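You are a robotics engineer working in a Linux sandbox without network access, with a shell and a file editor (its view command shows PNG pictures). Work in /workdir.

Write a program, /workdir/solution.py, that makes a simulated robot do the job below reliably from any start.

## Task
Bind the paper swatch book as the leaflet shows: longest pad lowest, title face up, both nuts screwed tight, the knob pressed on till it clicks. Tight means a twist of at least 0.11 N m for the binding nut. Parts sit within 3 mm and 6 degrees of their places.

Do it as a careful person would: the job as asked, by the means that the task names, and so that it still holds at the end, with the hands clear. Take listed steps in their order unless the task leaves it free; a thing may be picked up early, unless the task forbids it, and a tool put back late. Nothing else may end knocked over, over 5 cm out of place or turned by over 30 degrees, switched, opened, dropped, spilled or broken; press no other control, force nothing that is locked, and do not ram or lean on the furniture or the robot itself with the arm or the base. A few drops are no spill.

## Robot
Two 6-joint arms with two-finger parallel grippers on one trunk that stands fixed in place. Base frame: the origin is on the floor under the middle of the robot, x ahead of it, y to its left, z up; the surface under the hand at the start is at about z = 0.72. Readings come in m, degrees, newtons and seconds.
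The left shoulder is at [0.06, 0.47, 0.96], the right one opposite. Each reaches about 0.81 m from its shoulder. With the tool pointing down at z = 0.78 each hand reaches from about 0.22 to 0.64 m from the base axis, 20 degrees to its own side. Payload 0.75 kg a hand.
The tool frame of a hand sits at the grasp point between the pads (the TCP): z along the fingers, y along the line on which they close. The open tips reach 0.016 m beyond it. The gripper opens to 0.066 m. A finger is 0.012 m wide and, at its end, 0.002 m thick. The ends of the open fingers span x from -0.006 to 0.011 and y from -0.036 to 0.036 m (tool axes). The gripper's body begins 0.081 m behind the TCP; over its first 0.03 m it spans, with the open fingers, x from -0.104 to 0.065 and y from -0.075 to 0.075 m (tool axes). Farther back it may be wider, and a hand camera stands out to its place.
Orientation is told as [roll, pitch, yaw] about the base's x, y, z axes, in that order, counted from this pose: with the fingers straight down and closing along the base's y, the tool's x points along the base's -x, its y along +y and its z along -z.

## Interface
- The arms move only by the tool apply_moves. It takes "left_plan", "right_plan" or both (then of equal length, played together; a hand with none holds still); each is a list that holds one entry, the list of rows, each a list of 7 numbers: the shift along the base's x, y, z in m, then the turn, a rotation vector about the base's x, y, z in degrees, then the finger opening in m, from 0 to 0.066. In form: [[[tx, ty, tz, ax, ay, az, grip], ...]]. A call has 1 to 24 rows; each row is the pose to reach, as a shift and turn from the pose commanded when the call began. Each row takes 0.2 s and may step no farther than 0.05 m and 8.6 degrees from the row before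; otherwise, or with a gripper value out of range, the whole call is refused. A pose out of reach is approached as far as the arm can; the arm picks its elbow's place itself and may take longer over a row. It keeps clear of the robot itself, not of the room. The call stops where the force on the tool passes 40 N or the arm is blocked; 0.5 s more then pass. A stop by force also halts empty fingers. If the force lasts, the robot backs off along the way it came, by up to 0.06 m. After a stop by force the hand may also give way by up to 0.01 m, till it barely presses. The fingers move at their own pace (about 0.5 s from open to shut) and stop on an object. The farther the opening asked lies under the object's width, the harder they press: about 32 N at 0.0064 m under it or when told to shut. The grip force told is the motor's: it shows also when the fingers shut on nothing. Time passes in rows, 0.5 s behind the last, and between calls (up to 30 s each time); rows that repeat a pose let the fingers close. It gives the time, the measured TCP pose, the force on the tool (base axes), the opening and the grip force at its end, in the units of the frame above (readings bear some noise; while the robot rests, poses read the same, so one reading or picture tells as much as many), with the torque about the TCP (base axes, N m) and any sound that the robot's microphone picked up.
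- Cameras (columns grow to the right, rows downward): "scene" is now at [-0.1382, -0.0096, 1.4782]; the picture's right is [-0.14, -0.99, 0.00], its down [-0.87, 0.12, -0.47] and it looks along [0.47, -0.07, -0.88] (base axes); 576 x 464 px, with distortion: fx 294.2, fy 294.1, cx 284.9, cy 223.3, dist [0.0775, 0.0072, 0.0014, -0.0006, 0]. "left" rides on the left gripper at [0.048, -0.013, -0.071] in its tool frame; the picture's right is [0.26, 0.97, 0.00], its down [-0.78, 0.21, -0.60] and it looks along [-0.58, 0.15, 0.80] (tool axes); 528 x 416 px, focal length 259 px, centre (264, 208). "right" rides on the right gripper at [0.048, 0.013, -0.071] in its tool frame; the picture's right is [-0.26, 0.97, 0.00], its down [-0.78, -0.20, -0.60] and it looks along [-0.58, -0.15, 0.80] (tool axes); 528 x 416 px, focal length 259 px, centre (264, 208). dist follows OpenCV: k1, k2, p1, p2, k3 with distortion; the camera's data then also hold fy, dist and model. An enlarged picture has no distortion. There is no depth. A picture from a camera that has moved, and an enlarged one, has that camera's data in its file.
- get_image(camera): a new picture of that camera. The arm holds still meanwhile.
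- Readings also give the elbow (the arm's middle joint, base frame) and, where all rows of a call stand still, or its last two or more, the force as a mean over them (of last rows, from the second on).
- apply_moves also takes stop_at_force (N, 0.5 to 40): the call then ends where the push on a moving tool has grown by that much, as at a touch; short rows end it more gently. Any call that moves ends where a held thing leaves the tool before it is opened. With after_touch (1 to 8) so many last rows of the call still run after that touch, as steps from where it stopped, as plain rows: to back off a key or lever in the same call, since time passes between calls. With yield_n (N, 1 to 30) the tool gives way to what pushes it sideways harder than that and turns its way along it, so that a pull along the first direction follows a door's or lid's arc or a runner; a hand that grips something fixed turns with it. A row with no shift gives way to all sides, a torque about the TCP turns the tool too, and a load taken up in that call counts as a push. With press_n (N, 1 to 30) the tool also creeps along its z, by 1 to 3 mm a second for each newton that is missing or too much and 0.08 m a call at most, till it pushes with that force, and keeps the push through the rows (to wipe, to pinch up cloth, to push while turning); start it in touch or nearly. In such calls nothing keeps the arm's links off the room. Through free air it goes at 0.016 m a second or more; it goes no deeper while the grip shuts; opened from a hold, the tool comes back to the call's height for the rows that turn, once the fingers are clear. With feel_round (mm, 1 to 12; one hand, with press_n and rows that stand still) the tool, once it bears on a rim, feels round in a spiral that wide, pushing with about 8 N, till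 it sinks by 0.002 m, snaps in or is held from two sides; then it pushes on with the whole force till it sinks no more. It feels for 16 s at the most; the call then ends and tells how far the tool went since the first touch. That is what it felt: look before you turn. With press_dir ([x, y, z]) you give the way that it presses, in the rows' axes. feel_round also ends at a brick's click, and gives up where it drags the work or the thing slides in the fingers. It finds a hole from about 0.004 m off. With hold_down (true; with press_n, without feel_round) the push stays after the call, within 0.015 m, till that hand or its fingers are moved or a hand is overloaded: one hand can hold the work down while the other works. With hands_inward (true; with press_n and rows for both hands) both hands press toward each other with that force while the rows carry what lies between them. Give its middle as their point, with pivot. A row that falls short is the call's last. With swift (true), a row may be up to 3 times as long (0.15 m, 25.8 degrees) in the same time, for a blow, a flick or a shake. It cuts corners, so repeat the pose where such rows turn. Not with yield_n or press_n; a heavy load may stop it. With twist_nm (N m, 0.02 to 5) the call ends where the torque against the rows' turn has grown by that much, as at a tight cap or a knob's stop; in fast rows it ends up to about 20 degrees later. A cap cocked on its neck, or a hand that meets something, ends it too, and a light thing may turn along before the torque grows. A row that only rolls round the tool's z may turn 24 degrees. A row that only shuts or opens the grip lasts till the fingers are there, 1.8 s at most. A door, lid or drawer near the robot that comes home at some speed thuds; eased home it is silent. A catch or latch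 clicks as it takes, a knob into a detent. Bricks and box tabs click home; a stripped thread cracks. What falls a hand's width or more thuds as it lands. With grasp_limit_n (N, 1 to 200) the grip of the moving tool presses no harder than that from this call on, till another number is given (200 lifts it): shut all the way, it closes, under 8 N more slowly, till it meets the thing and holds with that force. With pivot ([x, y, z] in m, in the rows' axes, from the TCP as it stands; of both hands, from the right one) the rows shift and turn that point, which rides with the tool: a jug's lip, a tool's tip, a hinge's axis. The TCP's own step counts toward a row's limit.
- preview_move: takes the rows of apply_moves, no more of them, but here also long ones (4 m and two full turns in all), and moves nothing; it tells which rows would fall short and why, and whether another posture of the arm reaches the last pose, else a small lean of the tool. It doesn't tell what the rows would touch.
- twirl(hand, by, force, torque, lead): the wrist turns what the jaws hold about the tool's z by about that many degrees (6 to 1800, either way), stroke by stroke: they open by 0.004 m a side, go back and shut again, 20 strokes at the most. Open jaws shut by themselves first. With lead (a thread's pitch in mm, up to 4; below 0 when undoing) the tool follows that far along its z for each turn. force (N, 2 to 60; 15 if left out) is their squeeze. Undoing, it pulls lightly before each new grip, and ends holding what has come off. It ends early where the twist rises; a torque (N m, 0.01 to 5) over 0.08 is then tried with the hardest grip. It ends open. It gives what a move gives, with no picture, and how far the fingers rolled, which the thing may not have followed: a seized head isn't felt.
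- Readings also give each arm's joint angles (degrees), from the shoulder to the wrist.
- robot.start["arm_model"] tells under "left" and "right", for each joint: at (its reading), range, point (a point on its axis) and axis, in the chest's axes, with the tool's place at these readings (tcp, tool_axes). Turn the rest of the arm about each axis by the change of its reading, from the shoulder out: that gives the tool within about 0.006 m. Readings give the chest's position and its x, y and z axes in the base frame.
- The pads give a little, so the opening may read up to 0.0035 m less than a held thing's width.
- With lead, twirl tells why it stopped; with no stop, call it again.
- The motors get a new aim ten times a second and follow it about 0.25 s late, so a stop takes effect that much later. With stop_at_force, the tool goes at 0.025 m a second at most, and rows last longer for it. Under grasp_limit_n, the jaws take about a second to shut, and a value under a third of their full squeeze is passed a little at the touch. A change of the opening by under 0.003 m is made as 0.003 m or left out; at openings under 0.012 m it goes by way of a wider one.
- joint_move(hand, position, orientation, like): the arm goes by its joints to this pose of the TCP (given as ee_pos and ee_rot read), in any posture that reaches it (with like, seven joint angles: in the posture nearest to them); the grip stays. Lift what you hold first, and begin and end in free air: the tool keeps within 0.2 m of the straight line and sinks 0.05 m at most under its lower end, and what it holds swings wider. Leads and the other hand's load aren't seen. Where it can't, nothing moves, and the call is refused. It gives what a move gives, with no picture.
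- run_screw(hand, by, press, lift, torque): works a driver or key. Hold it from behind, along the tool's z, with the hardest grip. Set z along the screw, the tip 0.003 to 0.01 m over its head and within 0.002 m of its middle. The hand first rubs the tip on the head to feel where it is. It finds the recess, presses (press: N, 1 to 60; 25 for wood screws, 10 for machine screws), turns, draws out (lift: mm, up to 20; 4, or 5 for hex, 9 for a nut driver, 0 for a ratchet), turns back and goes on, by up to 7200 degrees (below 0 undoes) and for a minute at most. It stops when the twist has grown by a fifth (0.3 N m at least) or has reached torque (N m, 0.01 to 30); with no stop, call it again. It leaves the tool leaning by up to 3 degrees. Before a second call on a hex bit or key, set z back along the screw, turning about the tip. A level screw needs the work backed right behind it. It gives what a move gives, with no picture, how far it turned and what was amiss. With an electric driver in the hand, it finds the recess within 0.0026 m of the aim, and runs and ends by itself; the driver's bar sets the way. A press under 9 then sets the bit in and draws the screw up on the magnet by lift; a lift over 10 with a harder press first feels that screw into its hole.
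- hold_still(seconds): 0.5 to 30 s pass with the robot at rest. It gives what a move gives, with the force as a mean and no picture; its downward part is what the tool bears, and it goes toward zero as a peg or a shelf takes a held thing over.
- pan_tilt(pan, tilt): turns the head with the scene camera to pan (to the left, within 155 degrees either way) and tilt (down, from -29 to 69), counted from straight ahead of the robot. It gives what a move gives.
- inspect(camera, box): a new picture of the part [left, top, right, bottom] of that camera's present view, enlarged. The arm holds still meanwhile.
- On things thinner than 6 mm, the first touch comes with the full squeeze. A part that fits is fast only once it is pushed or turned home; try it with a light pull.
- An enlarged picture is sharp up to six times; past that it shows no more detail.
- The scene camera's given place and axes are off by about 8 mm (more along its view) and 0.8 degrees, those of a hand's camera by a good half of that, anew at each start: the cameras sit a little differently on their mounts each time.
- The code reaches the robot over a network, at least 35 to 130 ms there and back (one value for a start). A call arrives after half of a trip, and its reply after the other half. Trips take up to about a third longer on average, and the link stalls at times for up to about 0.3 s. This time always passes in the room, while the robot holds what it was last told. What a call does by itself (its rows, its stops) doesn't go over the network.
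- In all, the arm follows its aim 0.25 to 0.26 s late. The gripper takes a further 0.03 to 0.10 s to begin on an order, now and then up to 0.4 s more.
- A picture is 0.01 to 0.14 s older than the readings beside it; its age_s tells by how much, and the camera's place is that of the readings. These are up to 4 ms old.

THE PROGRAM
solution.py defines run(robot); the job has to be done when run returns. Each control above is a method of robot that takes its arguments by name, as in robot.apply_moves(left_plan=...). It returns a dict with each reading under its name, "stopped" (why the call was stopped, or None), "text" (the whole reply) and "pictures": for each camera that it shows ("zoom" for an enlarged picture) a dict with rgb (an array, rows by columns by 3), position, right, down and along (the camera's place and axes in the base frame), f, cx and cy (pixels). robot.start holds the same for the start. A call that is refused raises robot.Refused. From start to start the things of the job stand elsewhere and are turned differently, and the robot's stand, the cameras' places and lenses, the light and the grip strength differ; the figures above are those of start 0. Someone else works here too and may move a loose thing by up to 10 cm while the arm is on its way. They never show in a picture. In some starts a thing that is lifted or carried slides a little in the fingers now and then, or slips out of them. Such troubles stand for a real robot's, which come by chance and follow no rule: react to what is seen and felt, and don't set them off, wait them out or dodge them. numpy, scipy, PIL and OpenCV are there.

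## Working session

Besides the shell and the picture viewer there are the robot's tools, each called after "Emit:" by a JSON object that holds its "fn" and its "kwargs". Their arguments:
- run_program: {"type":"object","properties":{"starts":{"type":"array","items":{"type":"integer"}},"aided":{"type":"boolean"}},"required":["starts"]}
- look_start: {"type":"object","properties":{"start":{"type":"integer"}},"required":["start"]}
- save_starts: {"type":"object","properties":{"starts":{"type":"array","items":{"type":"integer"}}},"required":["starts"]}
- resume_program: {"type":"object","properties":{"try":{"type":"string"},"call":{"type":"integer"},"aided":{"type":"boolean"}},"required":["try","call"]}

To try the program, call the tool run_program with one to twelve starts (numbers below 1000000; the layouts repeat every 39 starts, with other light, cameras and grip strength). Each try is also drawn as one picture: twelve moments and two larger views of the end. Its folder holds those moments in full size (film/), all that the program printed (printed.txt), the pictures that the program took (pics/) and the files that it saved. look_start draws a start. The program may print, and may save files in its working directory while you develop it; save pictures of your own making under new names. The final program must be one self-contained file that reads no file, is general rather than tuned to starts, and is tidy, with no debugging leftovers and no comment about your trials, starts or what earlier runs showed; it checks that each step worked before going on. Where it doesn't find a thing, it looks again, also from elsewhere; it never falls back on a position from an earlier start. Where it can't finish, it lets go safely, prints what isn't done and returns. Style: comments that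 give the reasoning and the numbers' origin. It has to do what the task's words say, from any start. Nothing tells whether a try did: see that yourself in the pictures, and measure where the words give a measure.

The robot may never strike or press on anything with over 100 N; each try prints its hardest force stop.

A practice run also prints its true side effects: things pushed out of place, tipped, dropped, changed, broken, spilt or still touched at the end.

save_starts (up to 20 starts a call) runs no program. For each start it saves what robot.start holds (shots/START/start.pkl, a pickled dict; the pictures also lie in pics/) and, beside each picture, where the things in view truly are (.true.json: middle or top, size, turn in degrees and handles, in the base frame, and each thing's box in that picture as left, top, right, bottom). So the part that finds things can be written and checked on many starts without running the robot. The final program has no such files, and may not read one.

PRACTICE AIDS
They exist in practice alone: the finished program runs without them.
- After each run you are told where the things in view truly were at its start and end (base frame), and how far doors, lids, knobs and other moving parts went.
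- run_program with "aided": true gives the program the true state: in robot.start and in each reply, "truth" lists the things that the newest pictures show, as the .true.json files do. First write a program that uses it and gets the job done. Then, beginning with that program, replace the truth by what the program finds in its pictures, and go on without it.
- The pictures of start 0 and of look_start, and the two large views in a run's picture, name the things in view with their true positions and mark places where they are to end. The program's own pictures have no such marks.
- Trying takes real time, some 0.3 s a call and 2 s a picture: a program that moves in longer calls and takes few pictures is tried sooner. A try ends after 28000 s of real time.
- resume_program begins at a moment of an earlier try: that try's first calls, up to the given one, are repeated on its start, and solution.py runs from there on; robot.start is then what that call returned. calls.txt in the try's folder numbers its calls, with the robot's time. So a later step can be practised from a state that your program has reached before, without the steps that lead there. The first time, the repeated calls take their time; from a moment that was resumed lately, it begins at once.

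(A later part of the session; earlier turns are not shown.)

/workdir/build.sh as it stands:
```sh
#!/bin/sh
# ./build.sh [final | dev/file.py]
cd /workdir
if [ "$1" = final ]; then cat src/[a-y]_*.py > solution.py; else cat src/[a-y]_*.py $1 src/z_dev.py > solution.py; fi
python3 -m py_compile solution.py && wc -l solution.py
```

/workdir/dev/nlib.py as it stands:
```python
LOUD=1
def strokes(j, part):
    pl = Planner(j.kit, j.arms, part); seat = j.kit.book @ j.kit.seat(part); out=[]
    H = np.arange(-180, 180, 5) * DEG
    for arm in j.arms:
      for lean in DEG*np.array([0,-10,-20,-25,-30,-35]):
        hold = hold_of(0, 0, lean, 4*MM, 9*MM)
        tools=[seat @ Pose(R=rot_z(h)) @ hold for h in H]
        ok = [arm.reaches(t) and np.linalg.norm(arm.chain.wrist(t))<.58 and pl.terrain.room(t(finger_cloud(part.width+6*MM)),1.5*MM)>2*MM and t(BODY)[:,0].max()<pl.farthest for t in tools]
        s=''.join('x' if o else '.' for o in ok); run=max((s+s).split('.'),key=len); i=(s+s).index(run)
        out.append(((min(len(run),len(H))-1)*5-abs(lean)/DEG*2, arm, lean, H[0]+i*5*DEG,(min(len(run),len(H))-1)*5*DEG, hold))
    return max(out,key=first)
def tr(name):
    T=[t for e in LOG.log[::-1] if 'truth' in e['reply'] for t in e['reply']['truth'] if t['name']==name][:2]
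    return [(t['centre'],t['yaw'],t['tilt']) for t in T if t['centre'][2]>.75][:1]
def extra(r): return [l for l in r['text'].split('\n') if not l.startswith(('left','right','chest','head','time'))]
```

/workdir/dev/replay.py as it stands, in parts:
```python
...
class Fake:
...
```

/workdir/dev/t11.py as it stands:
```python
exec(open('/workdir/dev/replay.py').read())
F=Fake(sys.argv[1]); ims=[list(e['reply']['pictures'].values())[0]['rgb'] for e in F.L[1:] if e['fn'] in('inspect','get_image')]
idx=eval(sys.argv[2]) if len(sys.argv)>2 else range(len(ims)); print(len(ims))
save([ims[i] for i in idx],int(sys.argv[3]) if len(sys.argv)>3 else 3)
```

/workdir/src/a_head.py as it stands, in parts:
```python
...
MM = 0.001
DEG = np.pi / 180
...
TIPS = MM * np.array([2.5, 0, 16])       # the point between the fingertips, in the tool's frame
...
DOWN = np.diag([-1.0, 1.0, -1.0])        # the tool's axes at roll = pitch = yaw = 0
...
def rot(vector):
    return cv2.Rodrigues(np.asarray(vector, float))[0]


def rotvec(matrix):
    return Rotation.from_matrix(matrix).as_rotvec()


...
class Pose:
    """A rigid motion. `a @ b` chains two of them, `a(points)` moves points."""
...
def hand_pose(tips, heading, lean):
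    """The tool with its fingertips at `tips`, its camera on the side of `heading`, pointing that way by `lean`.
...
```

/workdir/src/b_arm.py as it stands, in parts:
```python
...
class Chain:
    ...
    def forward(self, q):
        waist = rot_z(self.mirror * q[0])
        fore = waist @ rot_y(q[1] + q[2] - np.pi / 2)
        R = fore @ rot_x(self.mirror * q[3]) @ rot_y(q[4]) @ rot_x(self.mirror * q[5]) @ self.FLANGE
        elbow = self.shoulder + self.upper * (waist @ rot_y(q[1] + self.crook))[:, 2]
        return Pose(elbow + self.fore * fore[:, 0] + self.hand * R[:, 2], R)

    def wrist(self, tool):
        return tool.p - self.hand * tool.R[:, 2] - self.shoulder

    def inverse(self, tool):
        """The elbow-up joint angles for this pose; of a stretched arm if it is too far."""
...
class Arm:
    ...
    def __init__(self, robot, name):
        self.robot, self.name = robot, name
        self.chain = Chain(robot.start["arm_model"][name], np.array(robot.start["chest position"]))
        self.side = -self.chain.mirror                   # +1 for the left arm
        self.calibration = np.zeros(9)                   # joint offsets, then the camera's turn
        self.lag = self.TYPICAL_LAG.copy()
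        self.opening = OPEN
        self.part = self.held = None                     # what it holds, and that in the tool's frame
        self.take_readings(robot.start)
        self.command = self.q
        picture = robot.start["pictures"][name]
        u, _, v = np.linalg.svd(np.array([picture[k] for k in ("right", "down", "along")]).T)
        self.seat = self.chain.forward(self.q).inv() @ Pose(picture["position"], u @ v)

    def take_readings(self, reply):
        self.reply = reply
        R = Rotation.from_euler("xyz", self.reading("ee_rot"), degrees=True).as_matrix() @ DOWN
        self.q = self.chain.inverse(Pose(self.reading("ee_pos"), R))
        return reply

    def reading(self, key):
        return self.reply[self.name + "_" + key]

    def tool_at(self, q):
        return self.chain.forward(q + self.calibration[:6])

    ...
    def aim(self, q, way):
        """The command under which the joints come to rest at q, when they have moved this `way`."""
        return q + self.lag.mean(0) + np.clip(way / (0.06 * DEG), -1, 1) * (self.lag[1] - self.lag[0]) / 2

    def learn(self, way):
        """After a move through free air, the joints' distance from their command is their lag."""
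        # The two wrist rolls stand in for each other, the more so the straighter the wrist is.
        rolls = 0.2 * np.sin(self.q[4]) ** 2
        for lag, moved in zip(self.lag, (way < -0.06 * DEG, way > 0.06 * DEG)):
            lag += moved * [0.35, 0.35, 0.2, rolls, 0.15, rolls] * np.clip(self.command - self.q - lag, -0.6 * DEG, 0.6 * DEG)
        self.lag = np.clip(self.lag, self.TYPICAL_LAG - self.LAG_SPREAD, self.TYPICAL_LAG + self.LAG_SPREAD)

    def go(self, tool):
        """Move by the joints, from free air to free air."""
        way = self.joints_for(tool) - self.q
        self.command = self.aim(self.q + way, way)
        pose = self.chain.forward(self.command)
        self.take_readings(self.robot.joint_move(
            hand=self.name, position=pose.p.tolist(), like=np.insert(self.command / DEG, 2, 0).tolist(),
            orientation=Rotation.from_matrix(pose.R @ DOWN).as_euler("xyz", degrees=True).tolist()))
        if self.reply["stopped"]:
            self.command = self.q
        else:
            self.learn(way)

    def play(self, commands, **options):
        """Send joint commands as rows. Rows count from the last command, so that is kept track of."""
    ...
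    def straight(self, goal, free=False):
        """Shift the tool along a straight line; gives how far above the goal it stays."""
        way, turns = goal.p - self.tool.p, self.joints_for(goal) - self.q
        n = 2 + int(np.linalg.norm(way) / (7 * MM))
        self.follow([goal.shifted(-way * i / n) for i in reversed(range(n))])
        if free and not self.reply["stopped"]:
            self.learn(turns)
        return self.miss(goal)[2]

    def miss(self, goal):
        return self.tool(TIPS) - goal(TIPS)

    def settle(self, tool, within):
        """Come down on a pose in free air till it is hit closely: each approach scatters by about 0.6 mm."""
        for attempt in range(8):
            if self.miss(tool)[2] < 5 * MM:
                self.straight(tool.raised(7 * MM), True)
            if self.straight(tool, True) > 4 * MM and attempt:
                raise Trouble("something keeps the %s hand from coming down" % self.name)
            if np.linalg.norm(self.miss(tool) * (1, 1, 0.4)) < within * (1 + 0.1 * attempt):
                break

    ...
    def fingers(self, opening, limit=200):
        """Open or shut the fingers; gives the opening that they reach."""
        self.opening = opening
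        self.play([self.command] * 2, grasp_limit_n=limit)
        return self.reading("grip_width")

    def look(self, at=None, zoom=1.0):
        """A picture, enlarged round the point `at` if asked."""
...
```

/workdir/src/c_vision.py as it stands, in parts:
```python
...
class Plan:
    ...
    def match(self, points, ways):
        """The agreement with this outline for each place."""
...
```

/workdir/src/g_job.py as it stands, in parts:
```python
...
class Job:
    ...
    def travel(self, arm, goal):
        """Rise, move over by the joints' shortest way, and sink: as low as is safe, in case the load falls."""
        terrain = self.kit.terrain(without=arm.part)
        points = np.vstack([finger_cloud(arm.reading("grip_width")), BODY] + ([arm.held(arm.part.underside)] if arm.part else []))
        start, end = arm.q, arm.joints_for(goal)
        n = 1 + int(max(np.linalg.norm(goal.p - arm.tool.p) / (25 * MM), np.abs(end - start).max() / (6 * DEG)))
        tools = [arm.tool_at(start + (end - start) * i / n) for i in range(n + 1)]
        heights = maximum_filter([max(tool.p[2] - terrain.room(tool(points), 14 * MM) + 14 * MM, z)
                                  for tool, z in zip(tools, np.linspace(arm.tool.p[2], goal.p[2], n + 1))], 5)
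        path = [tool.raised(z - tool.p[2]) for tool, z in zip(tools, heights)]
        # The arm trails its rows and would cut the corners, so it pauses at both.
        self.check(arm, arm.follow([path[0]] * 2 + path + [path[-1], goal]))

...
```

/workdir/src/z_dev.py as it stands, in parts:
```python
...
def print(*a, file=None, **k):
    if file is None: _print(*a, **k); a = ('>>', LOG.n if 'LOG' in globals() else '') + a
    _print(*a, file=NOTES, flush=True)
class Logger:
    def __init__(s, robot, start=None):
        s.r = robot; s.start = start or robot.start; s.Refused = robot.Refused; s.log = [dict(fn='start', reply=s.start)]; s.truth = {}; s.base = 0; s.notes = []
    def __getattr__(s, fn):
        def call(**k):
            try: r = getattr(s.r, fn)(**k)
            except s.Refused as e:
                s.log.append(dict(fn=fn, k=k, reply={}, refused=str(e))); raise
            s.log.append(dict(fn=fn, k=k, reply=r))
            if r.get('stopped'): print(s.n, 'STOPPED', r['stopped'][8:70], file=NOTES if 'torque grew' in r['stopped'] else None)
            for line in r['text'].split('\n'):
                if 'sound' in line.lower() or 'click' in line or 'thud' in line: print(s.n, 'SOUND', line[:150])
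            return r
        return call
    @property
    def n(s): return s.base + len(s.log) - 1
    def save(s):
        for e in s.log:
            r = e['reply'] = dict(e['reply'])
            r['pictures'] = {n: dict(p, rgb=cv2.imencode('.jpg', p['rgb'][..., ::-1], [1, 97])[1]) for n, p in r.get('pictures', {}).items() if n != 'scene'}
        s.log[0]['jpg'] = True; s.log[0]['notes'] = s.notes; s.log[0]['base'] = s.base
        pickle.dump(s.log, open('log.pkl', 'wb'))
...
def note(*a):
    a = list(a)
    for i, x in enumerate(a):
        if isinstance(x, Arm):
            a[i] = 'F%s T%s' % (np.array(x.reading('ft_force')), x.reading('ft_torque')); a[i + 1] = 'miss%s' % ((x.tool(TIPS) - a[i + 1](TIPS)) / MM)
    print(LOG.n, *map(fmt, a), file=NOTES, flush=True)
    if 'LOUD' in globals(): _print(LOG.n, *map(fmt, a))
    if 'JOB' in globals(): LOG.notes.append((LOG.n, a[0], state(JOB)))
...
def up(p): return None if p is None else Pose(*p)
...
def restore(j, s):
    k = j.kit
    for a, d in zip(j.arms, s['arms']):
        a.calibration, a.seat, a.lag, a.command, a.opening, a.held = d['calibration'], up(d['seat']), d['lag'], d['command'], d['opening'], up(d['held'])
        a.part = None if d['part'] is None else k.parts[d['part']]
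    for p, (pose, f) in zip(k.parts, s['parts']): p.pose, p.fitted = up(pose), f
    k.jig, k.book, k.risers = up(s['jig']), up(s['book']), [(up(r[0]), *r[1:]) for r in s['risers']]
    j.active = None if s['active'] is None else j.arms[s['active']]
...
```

```bash
cd /workdir && cat > dev/lag.py <<'EOF'
exec(open('/workdir/dev/replay.py').read())
def jac(ch,q):
    t=ch.forward(q); J=[]
    for d in 1e-6*np.eye(6):
        u=ch.forward(q+d); J.append(np.r_[u.p-t.p,rotvec(u.R@t.R.T)]/1e-6)
    return np.array(J).T
def table(run):
    F=Fake(run,False); j=Job(F); out=[]; cmd={}
    for n,e in enumerate(F.L[1:],1):
        r=e['reply']; k=e['k']
        if 'left_ee_pos' not in r: continue
        h=k.get('hand') or ('left' if 'left_plan' in k else 'right'); a=j.arms[h=='right']; q0=a.q; a.take_readings(r)
        if e['fn']=='joint_move':
            cmd[h]=Pose(k['position'],Rotation.from_euler('xyz',k['orientation'],degrees=True).as_matrix()@DOWN); rows=0; last=a.q-q0
        elif e['fn']=='apply_moves' and h in cmd:
            R=k[h+'_plan'][0]; rows=len(R); P=[Pose(cmd[h].p+w[:3],rot(np.array(w[3:6])*DEG)@cmd[h].R) for w in R]; cmd[h]=P[-1]
        else: continue
        if r['stopped']: del cmd[h]; continue
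        c=a.chain.inverse(cmd[h]); tau=jac(a.chain,a.q).T@np.r_[a.reading('ft_force'),a.reading('ft_torque')]
        out.append(dict(n=n,h=h,rows=rows,q=a.q,way=a.q-q0,lag=c-a.q,tau=tau,F=a.reading('ft_force'),chain=a.chain,grip='grasp_limit_n' in k))
    return out
if __name__=='__main__':
  for run in ('025_start20','025_start5','025_start11'):
    T=table(run)
    for h in('left','right'):
        D=[t for t in T if t['h']==h]; q=np.array([t['q'] for t in D]); lag=np.array([t['lag'] for t in D])/DEG; tau=np.array([t['tau'] for t in D]); ch=D[0]['chain']
        a2=np.sin(q[:,1]+ch.crook); a3=np.cos(q[:,1]+q[:,2]-np.pi/2); ah=np.array([ch.forward(x).R[:2,2]@(np.cos(ch.mirror*x[0]),np.sin(ch.mirror*x[0])) for x in q]); one=np.ones(len(q))
        print(run,h,len(D))
        for jn,X in ((0,[one]),(1,[a2,a3,ah,one]),(2,[a3,ah,one]),(4,[ah,one]),(5,[one])):
            A=np.c_[tau[:,jn],np.transpose(X)]; c=np.linalg.lstsq(A,lag[:,jn],rcond=None)[0]
            print('  J',jn+1,c,'res %.3f'%np.std(lag[:,jn]-A@c))
EOF
python3 dev/lag.py
```

```text
025_start20 left 184
  J 1 [-0.05 -0.03] res 0.222
  J 2 [-0.36 -0.19 -0.32 -0.83 -0.11] res 0.618
  J 3 [-0.18 -0.97 -0.66  0.4 ] res 0.530
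  J 5 [-0.01 -0.08  0.06] res 0.326
  J 6 [-2.83 -0.07] res 0.357
025_start20 right 157
  J 1 [-0.13 -0.07] res 0.281
  J 2 [-0.33 -0.52 -0.37  0.03 -0.25] res 0.579
  J 3 [-0.14 -0.63 -0.53  0.22] res 0.320
  J 5 [-0.08  0.11 -0.06] res 0.247
  J 6 [-3.21  0.01] res 0.415
025_start5 left 111
  J 1 [-0.18 -0.01] res 0.239
  J 2 [-0.39 -0.43  0.33 -0.61 -0.61] res 0.493
  J 3 [-0.19 -0.   -0.54 -0.52] res 0.319
  J 5 [-0.02 -0.1   0.05] res 0.284
  J 6 [-3.28 -0.08] res 0.366
025_start5 right 309
  J 1 [-0.2  -0.05] res 0.236
  J 2 [-0.34 -0.35 -0.29 -0.35 -0.33] res 0.491
  J 3 [-0.13 -0.93 -0.24  0.31] res 0.315
  J 5 [-0.09 -0.25  0.05] res 0.241
  J 6 [-2.96 -0.05] res 0.289
025_start11 left 188
  J 1 [-1.14  1.48] res 2.205
  J 2 [-0.36 -0.11 -7.04  0.4   5.36] res 2.242
  J 3 [ -0.52  19.47   7.14 -16.27] res 2.427
  J 5 [  0.31 -12.88   0.07] res 1.583
  J 6 [-9.38  2.95] res 2.625
025_start11 right 366
  J 1 [-0.23 -0.04] res 0.215
  J 2 [-0.37 -0.46  0.23  0.22 -0.82] res 0.457
  J 3 [-0.14 -0.81 -0.32  0.28] res 0.250
  J 5 [-0.13 -0.02  0.03] res 0.253
  J 6 [-2.79 -0.01] res 0.281
```

```bash
cd /workdir && cat > dev/lag2.py <<'EOF'
__name__='x'; exec(open('/workdir/dev/lag.py').read())
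for run in ('025_start20','025_start5','025_start11'):
    T=table(run)
    for h in('left','right'):
        if run[-2:]=='11' and h=='left': continue
        D=[t for t in T if t['h']==h and not t['grip'] and t['F'][2]<4.5]; q=np.array([t['q'] for t in D]); lag=np.array([t['lag'] for t in D])/DEG; way=np.array([t['way'] for t in D])/DEG; ch=D[0]['chain']
        W=np.array([ch.wrist(ch.forward(x)) for x in q]); rw=np.hypot(W[:,0],W[:,1]); rows=np.array([t['rows'] for t in D])
        print(run,h,len(D))
        for jn in (0,1,2):
          s=''
          for sg in(-1,1):
            m=(way[:,jn]*sg>.1)&(rows>0); A=np.c_[np.ones(m.sum()),(rw[m]-.45)/.1,np.log(np.abs(way[m,jn]))]; c=np.linalg.lstsq(A,lag[m,jn],rcond=None)[0]
            s+=' | n%d %s sd %.2f -> %.2f'%(m.sum(),c,np.std(lag[m,jn]),np.std(lag[m,jn]-A@c))
          print('  J',jn+1,s)
EOF
python3 dev/lag2.py
```

```text
025_start20 left 153
  J 1  | n18 [-0.17 -0.11 -0.06] sd 0.31 -> 0.23 | n16 [ 0.18 -0.06 -0.03] sd 0.21 -> 0.18
  J 2  | n44 [-1.62 -0.34 -0.  ] sd 0.80 -> 0.64 | n84 [-0.44 -0.09  0.08] sd 0.48 -> 0.45
  J 3  | n65 [-0.74 -0.17 -0.07] sd 0.55 -> 0.52 | n51 [-0.69 -0.36 -0.01] sd 0.74 -> 0.55
025_start20 right 132
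  J 1  | n18 [-0.37  0.03  0.  ] sd 0.20 -> 0.20 | n19 [ 0.12 -0.06 -0.02] sd 0.25 -> 0.24
  J 2  | n41 [-1.66 -0.28  0.11] sd 0.85 -> 0.68 | n66 [-0.53 -0.17  0.04] sd 0.32 -> 0.26
  J 3  | n41 [-0.51 -0.15 -0.01] sd 0.39 -> 0.38 | n37 [-0.45 -0.29 -0.1 ] sd 0.51 -> 0.40
025_start5 left 91
  J 1  | n15 [-0.25 -0.09 -0.07] sd 0.25 -> 0.21 | n16 [ 0.22 -0.01 -0.05] sd 0.14 -> 0.10
  J 2  | n29 [-1.53 -0.54 -0.08] sd 0.93 -> 0.53 | n41 [-0.33 -0.22 -0.01] sd 0.18 -> 0.13
  J 3  | n36 [-0.74 -0.18 -0.  ] sd 0.41 -> 0.39 | n28 [-0.59 -0.11  0.06] sd 0.49 -> 0.40
025_start5 right 252
  J 1  | n41 [-0.27  0.1   0.03] sd 0.24 -> 0.22 | n30 [ 0.1   0.03 -0.04] sd 0.19 -> 0.17
  J 2  | n79 [-1.77 -0.13  0.25] sd 0.72 -> 0.54 | n143 [-0.46 -0.1  -0.01] sd 0.17 -> 0.16
  J 3  | n88 [-0.74  0.07  0.02] sd 0.40 -> 0.40 | n80 [-0.39 -0.18  0.  ] sd 0.37 -> 0.33
025_start11 right 296
  J 1  | n47 [-0.28  0.    0.02] sd 0.12 -> 0.11 | n19 [ 0.17 -0.07 -0.03] sd 0.15 -> 0.13
  J 2  | n107 [-1.76 -0.24  0.18] sd 0.63 -> 0.42 | n168 [-0.44 -0.14 -0.01] sd 0.16 -> 0.14
  J 3  | n89 [-0.56 -0.07 -0.02] sd 0.38 -> 0.37 | n78 [-0.33 -0.09  0.01] sd 0.33 -> 0.32
```

```bash
cd /workdir && cat > dev/lag3.py <<'EOF'
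__name__='x'; exec(open('/workdir/dev/lag.py').read())
for run in ('025_start20','025_start5','025_start11'):
    T=table(run); N={n:k for n,k,_ in Fake(run,False).L[0]['notes']}
    for h in('left','right'):
        D=[t for t in T if t['h']==h and not t['grip'] and t['rows']]
        print(run,h,np.percentile([t['F'][2] for t in D],[50,70,80,90,95,100]),[(t['n'],t['F'][2]) for t in D if t['F'][2]>4.2 and t['n'] not in N and t['n']+1 not in N][:22])
EOF
python3 dev/lag3.py
```

```text
025_start20 left [2.   2.8  3.2  3.5  4.37 6.4 ] [(285, 4.4), (308, 5.1)]
025_start20 right [2.1  2.7  3.02 3.4  4.2  9.1 ] [(90, 4.3), (268, 4.4)]
025_start5 left [1.9  2.5  2.84 3.02 3.5  3.8 ] []
025_start5 right [ 2.    2.6   2.9   3.4   4.52 11.6 ] [(165, 7.0), (502, 5.8)]
025_start11 left [1.   2.6  2.8  3.4  3.98 9.5 ] [(338, 9.5), (339, 6.2), (340, 4.7), (341, 6.3), (346, 5.9), (629, 4.6)]
025_start11 right [ 2.    2.6   3.    3.4   5.07 13.6 ] [(224, 5.1)]
```

```bash
cd /workdir && python3 - <<'EOF'
import re
p='src/b_arm.py'; s=open(p).read()
s=s.replace('''        self.command = self.q
        picture = robot''','''        self.command, self.adrift = self.q, True         # adrift: the command is only guessed
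        picture = robot''')
s=s.replace('''    def tool_at(self, q):''','''    @property
    def bears(self):
        """Whether something pushes the hand up. In free air the joints' friction shows as up to 4.5 N."""
        return self.reading("ft_force")[2] > 5

    def tool_at(self, q):''')
s=s.replace('''        if self.reply["stopped"]:
            self.command = self.q
        else:
            self.learn(way)
''','''        self.adrift = False
        if not self.stopped():
            self.learn(way)

    def stopped(self):
        """After a stop the motors hold the arm where it is."""
        if self.reply["stopped"]:
            self.command, self.adrift = self.aim(self.q, np.zeros(6)), True
        return self.reply["stopped"]
''')
s=s.replace('''            if self.reply["stopped"]:
                self.command = self.q
                break
''','''            if self.stopped():
                break
''')
s=s.replace('''        if free and not self.reply["stopped"]:
''','''        if free and not self.bears and not self.adrift:
''')
s=s.replace('''            if self.straight(tool, True) > 4 * MM and attempt:''','''            if self.straight(tool, True) > 3 * MM and self.bears and attempt:''')
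open(p,'w').write(s)
p='src/g_job.py'; s=open(p).read()
s=s.replace('''        # The arm trails its rows and would cut the corners, so it pauses at both.
''','''        if arm.adrift:
            arm.straight(path[0])
            arm.go(path[0])
        # The arm trails its rows and would cut the corners, so it pauses at both.
''')
open(p,'w').write(s)
p='src/z_dev.py'; s=open(p).read()
s=s.replace("        a.part = None if d['part']","        a.adrift = False; a.part = None if d['part']")
open(p,'w').write(s)
EOF
./build.sh dev/k1.py
```

```text
1425 solution.py
```

Emit:
{"fn": "resume_program", "kwargs": {"try": "026_start20", "call": 468, "aided": true}}

```text
start 20: the program ran to its end; ended at 706 s after 56 calls; force stops 0; side effects: none; picture: runs/033_start20/film.png
truly, at the start (base frame, m): swatch pad middle [0.391, 0.197, 0.741], turned -90.0 degrees; swatch pad middle [0.387, -0.159, 0.741], turned -90.0 degrees; swatch pad middle [0.383, -0.335, 0.741], turned -90.0 degrees; swatch pad middle [0.379, 0.285, 0.741], turned -90.0 degrees; swatch pad middle [0.375, 0.109, 0.741], turned -90.0 degrees; swatch pad middle [0.371, -0.247, 0.741], turned -90.0 degrees; swatch pad middle [0.553, 0.285, 0.741], turned -90.0 degrees; swatch pad middle [0.557, 0.109, 0.741], turned -90.0 degrees; swatch pad middle [0.561, -0.247, 0.741], turned -90.0 degrees; front cover middle [0.566, -0.159, 0.74], turned -90.0 degrees; spine strip middle [0.57, 0.197, 0.74], turned -90.0 degrees; binding nut middle [0.45, -0.079, 0.735], turned 150.0 degrees; binding nut middle [0.553, 0.039, 0.735], turned -134.0 degrees; pull knob middle [0.521, -0.076, 0.737], turned -100.0 degrees; posted back cover middle [0.44, -0.025, 0.758], turned -90.0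 degrees; swatch kit board middle [0.46, -0.025, 0.729], turned -90.0 degrees
truly, at the end (base frame, m): swatch pad middle [0.456, -0.024, 0.737], turned -90.0 degrees; swatch pad middle [0.46, -0.024, 0.741], turned -90.0 degrees; swatch pad middle [0.464, -0.025, 0.745], turned -90.0 degrees; swatch pad middle [0.468, -0.024, 0.749], turned -91.0 degrees; swatch pad middle [0.472, -0.025, 0.752], turned -90.0 degrees; swatch pad middle [0.475, -0.024, 0.756], turned -90.0 degrees; swatch pad middle [0.48, -0.025, 0.76], turned -90.0 degrees; swatch pad middle [0.484, -0.025, 0.764], turned -90.0 degrees; swatch pad middle [0.488, -0.024, 0.768], turned -91.0 degrees; front cover middle [0.493, -0.024, 0.772], turned -92.0 degrees; spine strip middle [0.514, -0.025, 0.775], turned -90.0 degrees; binding nut middle [0.45, -0.079, 0.735], turned 150.0 degrees; binding nut middle [0.515, -0.01, 0.789], turned -146.0 degrees; pull knob middle [0.368, -0.024, 0.745], turned -168.0 degrees; posted back cover middle [0.441, -0.025, 0.758], turned -90.0 degrees; swatch kit board middle [0.46, -0.025, 0.729], turned -90.0 degrees
468 plan knob r(523,-71,731 y60|x2 h0 l20 lo6.5 o32 c0.0) r(367,-21,743 y-14|x2 h0 l20 lo6.5 o32 c0.0)
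476 confirm knob [522.6 -72.9 732.9|-0.0 -0.0 60.0] 1.00 1.00
482 confirm knob [522.7 -72.9 733.0|-0.0 -0.0 60.0] 1.00 1.00
485 confirm knob [522.7 -73.1 733.0|-0.0 -0.0 60.0] 1.00 1.00
487 grip knob 16.3mm [-1.6 0.0 -3.1|-0.1 0.2 -0.1]
490 held knob [347.7 -15.0 761.2|0.6 1.2 -14.1] 0.84 [0.4 0.2 0.9|-0.1 1.3 0.0]
490 book knob [515.9 -21.3 733.1|0.0 -0.0 0.7] 1.00 1.00
495 entered knob [-0.1 -1.   3.3] [ 0.6  0.2 -4.8] [-5.1, -10.7, 4.7]
[([0.368, -0.025, 0.75], 1)]
[([0.367, -0.025, 0.745], 0)]
499 set
8 [ 1.1  1.1 10.3] [-1.4, -1.8, 1.6] [-0.1 -1.2 -0.4  0.1  0.  -0.1] [([0.367, -0.025, 0.745], 0)]
6 [0.2 0.2 7.4] [-4.8, -5.4, 0.8] [-0.1 -1.2 -0.4  0.1 -0.2 -0.2] [([0.367, -0.025, 0.745], 0)]
4 [0.8 1.  6.6] [-7.4, -9.4, 1.6] [-0.1 -1.2 -0.3  0.  -0.2 -0. ] [([0.367, -0.025, 0.745], 0)]
2 [1.5 1.9 4.3] [2.1, 3.2, 0.0] [-0.1 -1.3 -0.1  0.1 -0.   0.2] [([0.367, -0.025, 0.745], 0)]
0 [1.7 1.8 3.5] [1.6, 2.2, 0.6] [-0.1 -1.1 -0.3  0.  -0.   0.1] [([0.367, -0.025, 0.745], 0)]
-2 [1.1 1.  1. ] [3.3, 5.4, -0.3] [-0.1 -0.9 -0.8  0.1  0.3 -0. ] [([0.367, -0.025, 0.745], 0)]
-4 [1.5 1.3 0.5] [2.5, 3.3, 1.6] [-0.  -0.7 -0.8  0.   0.4  0.1] [([0.368, -0.024, 0.745], 0)]
-6 [1.7 1.7 0.5] [0.6, 0.4, 2.8] [-0.1 -0.5 -0.7  0.1  0.2 -0. ] [([0.368, -0.024, 0.745], 1)]
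-8 [1.6 1.5 0.5] [-2.1, -3.5, 3.8] [-0.1 -0.3 -0.7  0.  -0.1  0.1] [([0.368, -0.024, 0.745], 0)]
-10 [1.8 2.  0.5] [1.6, 0.9, 5.7] [-0.1 -0.2 -0.5  0.  -0.4  0. ] [([0.368, -0.024, 0.745], 2)]
-12 [2.1 2.6 0.3] [-0.1, -1.8, 7.6] [-0.  -0.  -0.5 -0.  -0.4  0.1] [([0.368, -0.024, 0.745], 3)]
-14 [ 2.4  3.5 -0. ] [-4.7, -5.6, 11.1] [-0.1  0.1 -0.5 -0.  -0.3  0. ] [([0.368, -0.024, 0.745], 8)]
[([0.368, -0.024, 0.745], 0)]
524 on
cpu 1
```

```bash
cd /workdir && cat dev/nlib.py > dev/k2.py; cat >> dev/k2.py <<'EOF'
RESUME=('033_start20',499)
def tk():
    return [(t['centre'],t['tilt']) for e in LOG.log[::-1] if 'truth' in e['reply'] for t in e['reply']['truth'] if t['name']=='pull knob'][:1]
def resumed(j):
    kit=j.kit; part=kit.knob; arm=j.active
    seat=kit.book@kit.seat(part); hd=np.arctan2(arm.tool.R[1,0],arm.tool.R[0,0])
    def tool(z): return hand_pose(seat((0,0,part.height+z)),hd,0)
    arm.fingers(6*MM); print(arm.reading('grip_width'))
    j.travel(arm,tool(20*MM)); arm.settle(tool(7*MM),MM); arm.look(seat((0,0,.012)),3)
    arm.straight(tool(0)); q=arm.q; print(arm.miss(tool(0))/MM)
    lever=np.array([(arm.tool_at(q+d)(TIPS)-arm.tool_at(q)(TIPS))[2]/1e-5 for d in 1e-5*np.eye(6)]); print(lever*1e3)
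    base=arm.aim(q,-lever*np.array([0,1,1,0,0,0]))
    for f in range(0,40,3):
        r=arm.play([base-f*lever/320]*2)
        print(f,arm.miss(tool(0))/MM,arm.reading('ft_force'),(arm.command-arm.q)/DEG,tk(),*extra(r)[1:])
        if 'click' in r['text'] or r['stopped']: print(r['text'][-300:],{k:v for k,v in r.items() if 'sound' in k or 'heard' in k}); break
    arm.play([base]); arm.straight(tool(20*MM)); arm.fingers(.03); arm.look(seat((0,0,.012)),3); print(tk())
    note('on')
EOF
./build.sh dev/k2.py
```

```text
1420 solution.py
```

Emit:
{"fn": "resume_program", "kwargs": {"try": "033_start20", "call": 499, "aided": true}}

```text
start 20: the program ran to its end; ended at 703 s after 23 calls; force stops 0; side effects: none; picture: runs/034_start20/film.png
truly, at the start (base frame, m): swatch pad middle [0.391, 0.197, 0.741], turned -90.0 degrees; swatch pad middle [0.387, -0.159, 0.741], turned -90.0 degrees; swatch pad middle [0.383, -0.335, 0.741], turned -90.0 degrees; swatch pad middle [0.379, 0.285, 0.741], turned -90.0 degrees; swatch pad middle [0.375, 0.109, 0.741], turned -90.0 degrees; swatch pad middle [0.371, -0.247, 0.741], turned -90.0 degrees; swatch pad middle [0.553, 0.285, 0.741], turned -90.0 degrees; swatch pad middle [0.557, 0.109, 0.741], turned -90.0 degrees; swatch pad middle [0.561, -0.247, 0.741], turned -90.0 degrees; front cover middle [0.566, -0.159, 0.74], turned -90.0 degrees; spine strip middle [0.57, 0.197, 0.74], turned -90.0 degrees; binding nut middle [0.45, -0.079, 0.735], turned 150.0 degrees; binding nut middle [0.553, 0.039, 0.735], turned -134.0 degrees; pull knob middle [0.521, -0.076, 0.737], turned -100.0 degrees; posted back cover middle [0.44, -0.025, 0.758], turned -90.0 degrees; swatch kit board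 middle [0.46, -0.025, 0.729], turned -90.0 degrees
truly, at the end (base frame, m): swatch pad middle [0.456, -0.025, 0.737], turned -90.0 degrees; swatch pad middle [0.46, -0.025, 0.741], turned -90.0 degrees; swatch pad middle [0.464, -0.025, 0.745], turned -90.0 degrees; swatch pad middle [0.467, -0.025, 0.749], turned -91.0 degrees; swatch pad middle [0.472, -0.025, 0.752], turned -90.0 degrees; swatch pad middle [0.475, -0.025, 0.756], turned -90.0 degrees; swatch pad middle [0.48, -0.025, 0.76], turned -90.0 degrees; swatch pad middle [0.487, -0.025, 0.768], turned -91.0 degrees; front cover middle [0.492, -0.024, 0.772], turned -92.0 degrees; spine strip middle [0.514, -0.025, 0.775], turned -90.0 degrees; binding nut middle [0.45, -0.079, 0.735], turned 150.0 degrees; binding nut middle [0.514, -0.01, 0.789], turned -146.0 degrees; pull knob middle [0.367, -0.025, 0.744], turned -166.0 degrees; posted back cover middle [0.44, -0.025, 0.758], turned -90.0 degrees; swatch kit board middle [0.46, -0.025, 0.729], turned -90.0 degrees
0.0065
[1.9 1.9 2. ]
[   0.  -545.2 -274.2   -2.3   -2.9   -0. ]
0 [1.7 1.8 1.7] [-2.8, -3.5, 2.8] [-0.1 -0.6 -0.3 -0.1 -0.  -0. ] [([0.367, -0.025, 0.745], 0)]
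3 [1.7 1.4 0.4] [2.0, 2.9, 2.8] [-0.  -0.3 -0.3 -0.1  0.2  0. ] [([0.367, -0.025, 0.745], 0)]
6 [1.6 0.9 0.3] [-3.7, -4.4, 5.3] [-0.  -0.  -0.2 -0.1  0.1  0. ] [([0.367, -0.025, 0.745], 0)]
9 [1.9 0.8 0.5] [-5.4, -6.0, 8.2] [-0.1  0.2  0.1  0.2  0.  -0.1] [([0.367, -0.025, 0.745], 0)]
12 [2.  0.9 0.4] [-4.8, -6.8, 13.0] [-0.1  0.3  0.6  0.2 -0.4 -0. ] [([0.367, -0.025, 0.745], 0)]
15 [2.4 1.3 0.3] [1.9, 3.3, 15.0] [-0.1  0.7  0.6  0.2 -0.1 -0. ] [([0.368, -0.025, 0.744], 1)]
18 [2.5 1.7 0.1] [1.2, 2.1, 16.6] [-0.1  0.9  0.8  0.2  0.  -0. ] [([0.368, -0.025, 0.744], 1)]
21 [2.5 1.6 0. ] [-2.0, -2.4, 19.1] [-0.1  1.2  1.   0.2 -0.1 -0.1] [([0.368, -0.025, 0.744], 1)]
24 [ 2.5  1.2 -0.9] [-3.7, -4.5, 19.5] [-0.1  1.3  1.4  0.3 -0.3 -0.1] [([0.368, -0.025, 0.743], 0)]
27 [ 2.6  1.1 -0.9] [4.5, 5.6, 22.8] [-0.1  1.6  1.4  0.2 -0.1 -0. ] [([0.368, -0.025, 0.743], 0)]
30 [ 2.6  1.  -0.9] [0.2, -0.1, 23.6] [-0.1  2.   1.5  0.2 -0.1 -0. ] [([0.368, -0.025, 0.743], 0)]
33 [ 2.7  1.  -1. ] [4.8, 6.9, 27.0] [-0.1  2.2  1.6  0.2 -0.1 -0. ] [([0.368, -0.025, 0.743], 0)]
36 [ 2.7  1.  -1. ] [-2.0, -3.3, 28.0] [-0.   2.6  1.6  0.2  0.1  0. ] [([0.368, -0.025, 0.743], 0)]
39 [ 2.6  0.8 -1. ] [-0.8, -1.6, 29.8] [-0.   2.9  1.8  0.2 -0.1 -0. ] [([0.367, -0.025, 0.743], 0)]
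[([0.367, -0.025, 0.744], 0)]
522 on
cpu 0
```

```bash
cd /workdir && python3 - <<'EOF'
import pickle,glob,re
for run in ('033_start20','034_start20'):
    L=pickle.load(open('runs/%s/log.pkl'%run,'rb')); keys=set()
    for n,e in enumerate(L[1:],L[0]['base']+1):
        r=e['reply']; keys|=set(r)
        t=[l for l in r['text'].split('\n') if not re.match(r'(left_|right_|chest|head|time_s|(left|right) joints)',l)]
        if t: print(n,t[:3])
    print([k for k in keys if not k.startswith(('left','right'))])
print([t for t in L[-1]['reply']['truth'] if 'knob' in t['name']])
EOF
python3 dev/t11.py 034
```

```text
476 ['taken']
482 ['taken']
485 ['taken']
490 ['2.99 times; it has an f, cx and cy of its own']
496 ['3.00 times; it has an f, cx and cy of its own']
499 ['2.99 times; it has an f, cx and cy of its own']
509 ['2.99 times; it has an f, cx and cy of its own']
524 ['3.00 times; it has an f, cx and cy of its own']
['chest position', 'truth', 'text', 'chest axes', 'taken', 'pictures', '2.99 times; it has an f, cx and cy of its own', 'head pan, tilt', '3.00 times; it has an f, cx and cy of its own', 'stopped', 'time_s']
503 ['2.99 times; it has an f, cx and cy of its own']
513 ['heard: snap']
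522 ['2.99 times; it has an f, cx and cy of its own']
['chest position', 'truth', 'heard', 'text', 'chest axes', 'pictures', '2.99 times; it has an f, cx and cy of its own', 'head pan, tilt', 'stopped', 'time_s']
[{'name': 'pull knob', 'centre': [0.367, -0.025, 0.744], 'size': [0.018, 0.018, 0.017], 'yaw': -166.0, 'tilt': 0, 'foot_top_z': [0.735, 0.752]}]
2
```

View /workdir/v.png

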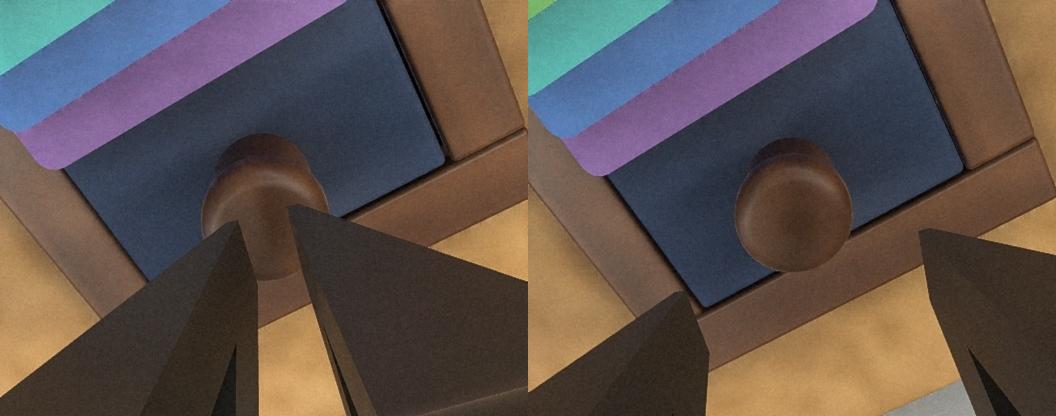

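```bash
cd /workdir
python3 - <<'EOF'
import pickle,glob,re,numpy as np
for run in ('027_start20','028_start20','031_start20'):
    L=pickle.load(open('runs/%s/log.pkl'%run,'rb')); a=[];b=[]
    for e,f in zip(L[1:],L[2:]):
        if 'twist_nm' in e['k'] and 'right_ft_torque' in f['reply'] and not e['reply']['stopped']: a.append(e['reply']['right_ft_torque'][2]); b.append(f['reply']['right_ft_torque'][2])
    print(a,b,sep='\n')
EOF
sed -i "s/            for line in r\['text'\].split('\\\\n'):/            if r.get('heard'): print(s.n, 'HEARD', r['heard'])/; /if 'sound' in line.lower()/d" src/z_dev.py; sed -n 14,24p src/z_dev.py
```

```text
[0.11, 0.08, 0.05, 0.07, 0.1, 0.09, 0.07, 0.03, 0.08, 0.11, 0.08, 0.11]
[0.06, 0.06, 0.05, -0.07, 0.07, 0.05, 0.06, 0.01, -0.06, 0.07, 0.07, 0.02]
[0.08, 0.08, 0.06, 0.1, 0.05, 0.11, 0.08, 0.1, 0.07, 0.1, 0.08, 0.16]
[0.07, 0.0, 0.04, 0.05, 0.02, 0.05, -0.04, 0.02, 0.05, -0.08, 0.1, 0.09]
[0.23, 0.23, 0.27, 0.22, 0.24, 0.23, 0.26, 0.29, 0.18, 0.15, 0.15, 0.09]
[0.05, 0.0, -0.02, 0.05, 0.02, 0.08, 0.18, 0.01, 0.09, -0.02, 0.04, 0.04]
            try: r = getattr(s.r, fn)(**k)
            except s.Refused as e:
                s.log.append(dict(fn=fn, k=k, reply={}, refused=str(e))); raise
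            s.log.append(dict(fn=fn, k=k, reply=r))
            if r.get('stopped'): print(s.n, 'STOPPED', r['stopped'][8:70], file=NOTES if 'torque grew' in r['stopped'] else None)
            if r.get('heard'): print(s.n, 'HEARD', r['heard'])
            return r
        return call
    @property
    def n(s): return s.base + len(s.log) - 1
    def save(s):
```

```bash
cd /workdir && ls shots/5 shots/5/pics && python3 - <<'EOF'
import json,glob,cv2,numpy as np
ims=[]
for s in range(39):
    best=None
    for f in glob.glob('shots/%d/pics/*.true.json'%s):
        T=json.load(open(f)); T=T if isinstance(T,list) else T.get('things',T)
        for t in T:
            if t['name']=='front cover':
                b=[v for k,v in t.items() if 'box' in k][0]; a=(b[2]-b[0])*(b[3]-b[1])
                if not best or a>best[0]: best=(a,f,b)
    im=np.zeros((130,130,3),np.uint8)
    if best:
        I=cv2.imread(best[1].replace('.true.json','.png')); b=[int(x) for x in best[2]]
        im=cv2.resize(I[max(b[1]-2,0):b[3]+3,max(b[0]-2,0):b[2]+3],(130,130),interpolation=cv2.INTER_CUBIC)
    cv2.putText(im,str(s),(2,14),0,.5,(0,255,0),1); ims.append(im)
ims.append(ims[0]*0)
cv2.imwrite('v.png',np.vstack([np.hstack(ims[i:i+10]) for i in range(0,40,10)]))
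EOF
```

```text
shots/5:
pics
start.pkl

shots/5/pics:
000_left.json
000_left.png
000_left.true.json
000_right.json
000_right.png
000_right.true.json
000_scene.json
000_scene.png
000_scene.true.jsonTraceback (most recent call last):
  File "<stdin>", line 9, in <module>
IndexError: list index out of range
```

View /workdir/v.png

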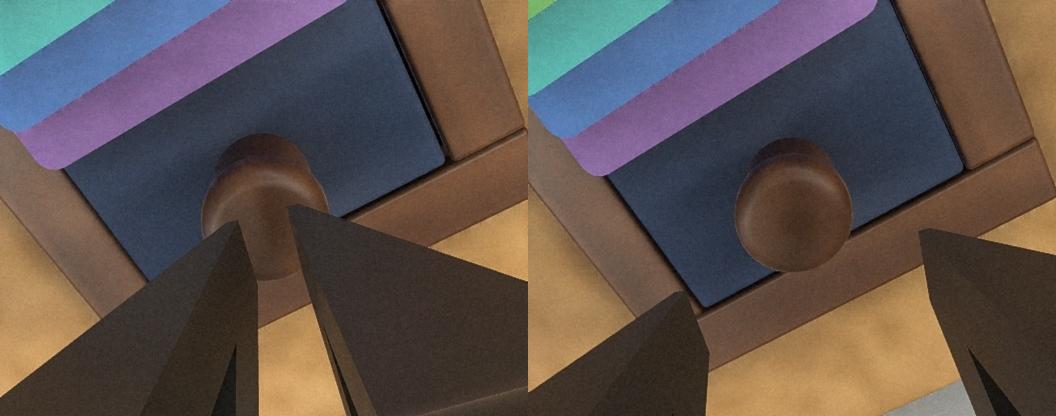

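```bash
cd /workdir && head -c 500 shots/5/pics/000_scene.true.json; echo; python3 - <<'EOF'
import json,glob,cv2,numpy as np
ims=[]
for s in range(39):
    best=None
    for f in glob.glob('shots/%d/pics/*.true.json'%s):
        T=json.load(open(f)); T=T if isinstance(T,list) else T.get('things',T)
        for t in T:
            if t['name']=='front cover':
                b=[v for k,v in t.items() if isinstance(v,list) and len(v)==4][0]; a=(b[2]-b[0])*(b[3]-b[1])
                if not best or a>best[0]: best=(a,f,b)
    im=np.zeros((130,130,3),np.uint8)
    if best:
        I=cv2.imread(best[1].replace('.true.json','.png')); b=[int(x) for x in best[2]]
        im=cv2.resize(I[max(b[1]-2,0):b[3]+3,max(b[0]-2,0):b[2]+3],(130,130),interpolation=cv2.INTER_CUBIC)
    cv2.putText(im,str(s),(2,14),0,.5,(0,255,0),1); ims.append(im)
ims.append(ims[0]*0)
cv2.imwrite('v.png',np.vstack([np.hstack(ims[i:i+10]) for i in range(0,40,10)]))
EOF
```

```text
{"time_s": 0.0, "things": [{"name": "swatch pad", "centre": [0.341, 0.147, 0.741], "size": [0.052, 0.142, 0.004], "yaw": -90.0, "tilt": 0, "foot_top_z": [0.739, 0.743], "box": [222, 188, 239, 227]}, {"name": "swatch pad", "centre": [0.337, -0.209, 0.741], "size": [0.052, 0.134, 0.004], "yaw": -90.0, "tilt": 0, "foot_top_z": [0.739, 0.743], "box": [328, 183, 350, 219]}, {"name": "swatch pad", "centre": [0.333, -0.385, 0.741], "size": [0.052, 0.126, 0.004], "yaw": -90.0, "tilt": 0, "foot_top_z": [Traceback (most recent call last):
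  File "<stdin>", line 9, in <module>
IndexError: list index out of range
```

View /workdir/v.png

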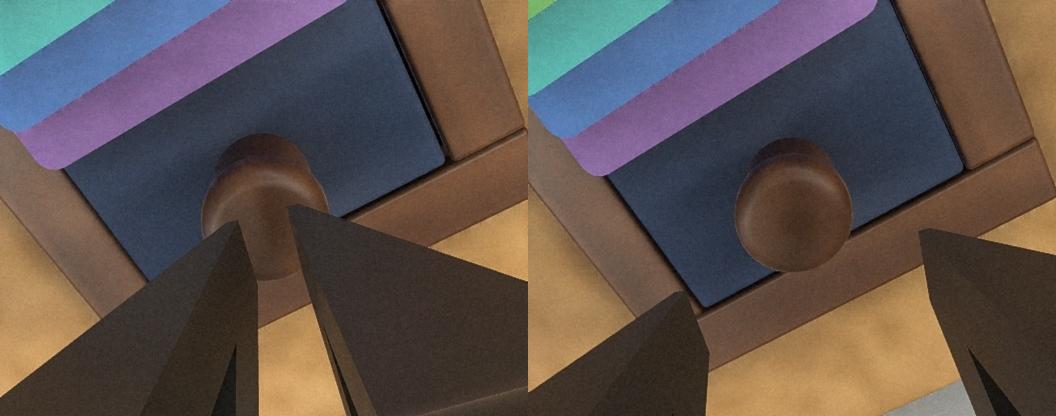

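```bash
cd /workdir && python3 - <<'EOF'
import json,glob,cv2,numpy as np
ims=[]
for s in range(39):
    best=None
    for f in glob.glob('shots/%d/pics/*.true.json'%s):
        for t in json.load(open(f))['things']:
            if t['name']=='front cover' and t.get('box'):
                b=t['box']; a=(b[2]-b[0])*(b[3]-b[1])
                if not best or a>best[0]: best=(a,f,b)
    im=np.zeros((130,130,3),np.uint8)
    if best:
        I=cv2.imread(best[1].replace('.true.json','.png')); b=[int(x) for x in best[2]]
        im=cv2.resize(I[max(b[1]-2,0):b[3]+3,max(b[0]-2,0):b[2]+3],(130,130),interpolation=cv2.INTER_CUBIC)
    cv2.putText(im,str(s),(2,14),0,.5,(0,255,0),1); ims.append(im)
ims.append(ims[0]*0)
cv2.imwrite('v.png',np.vstack([np.hstack(ims[i:i+10]) for i in range(0,40,10)])); print('ok')
EOF
```

```text
ok
```

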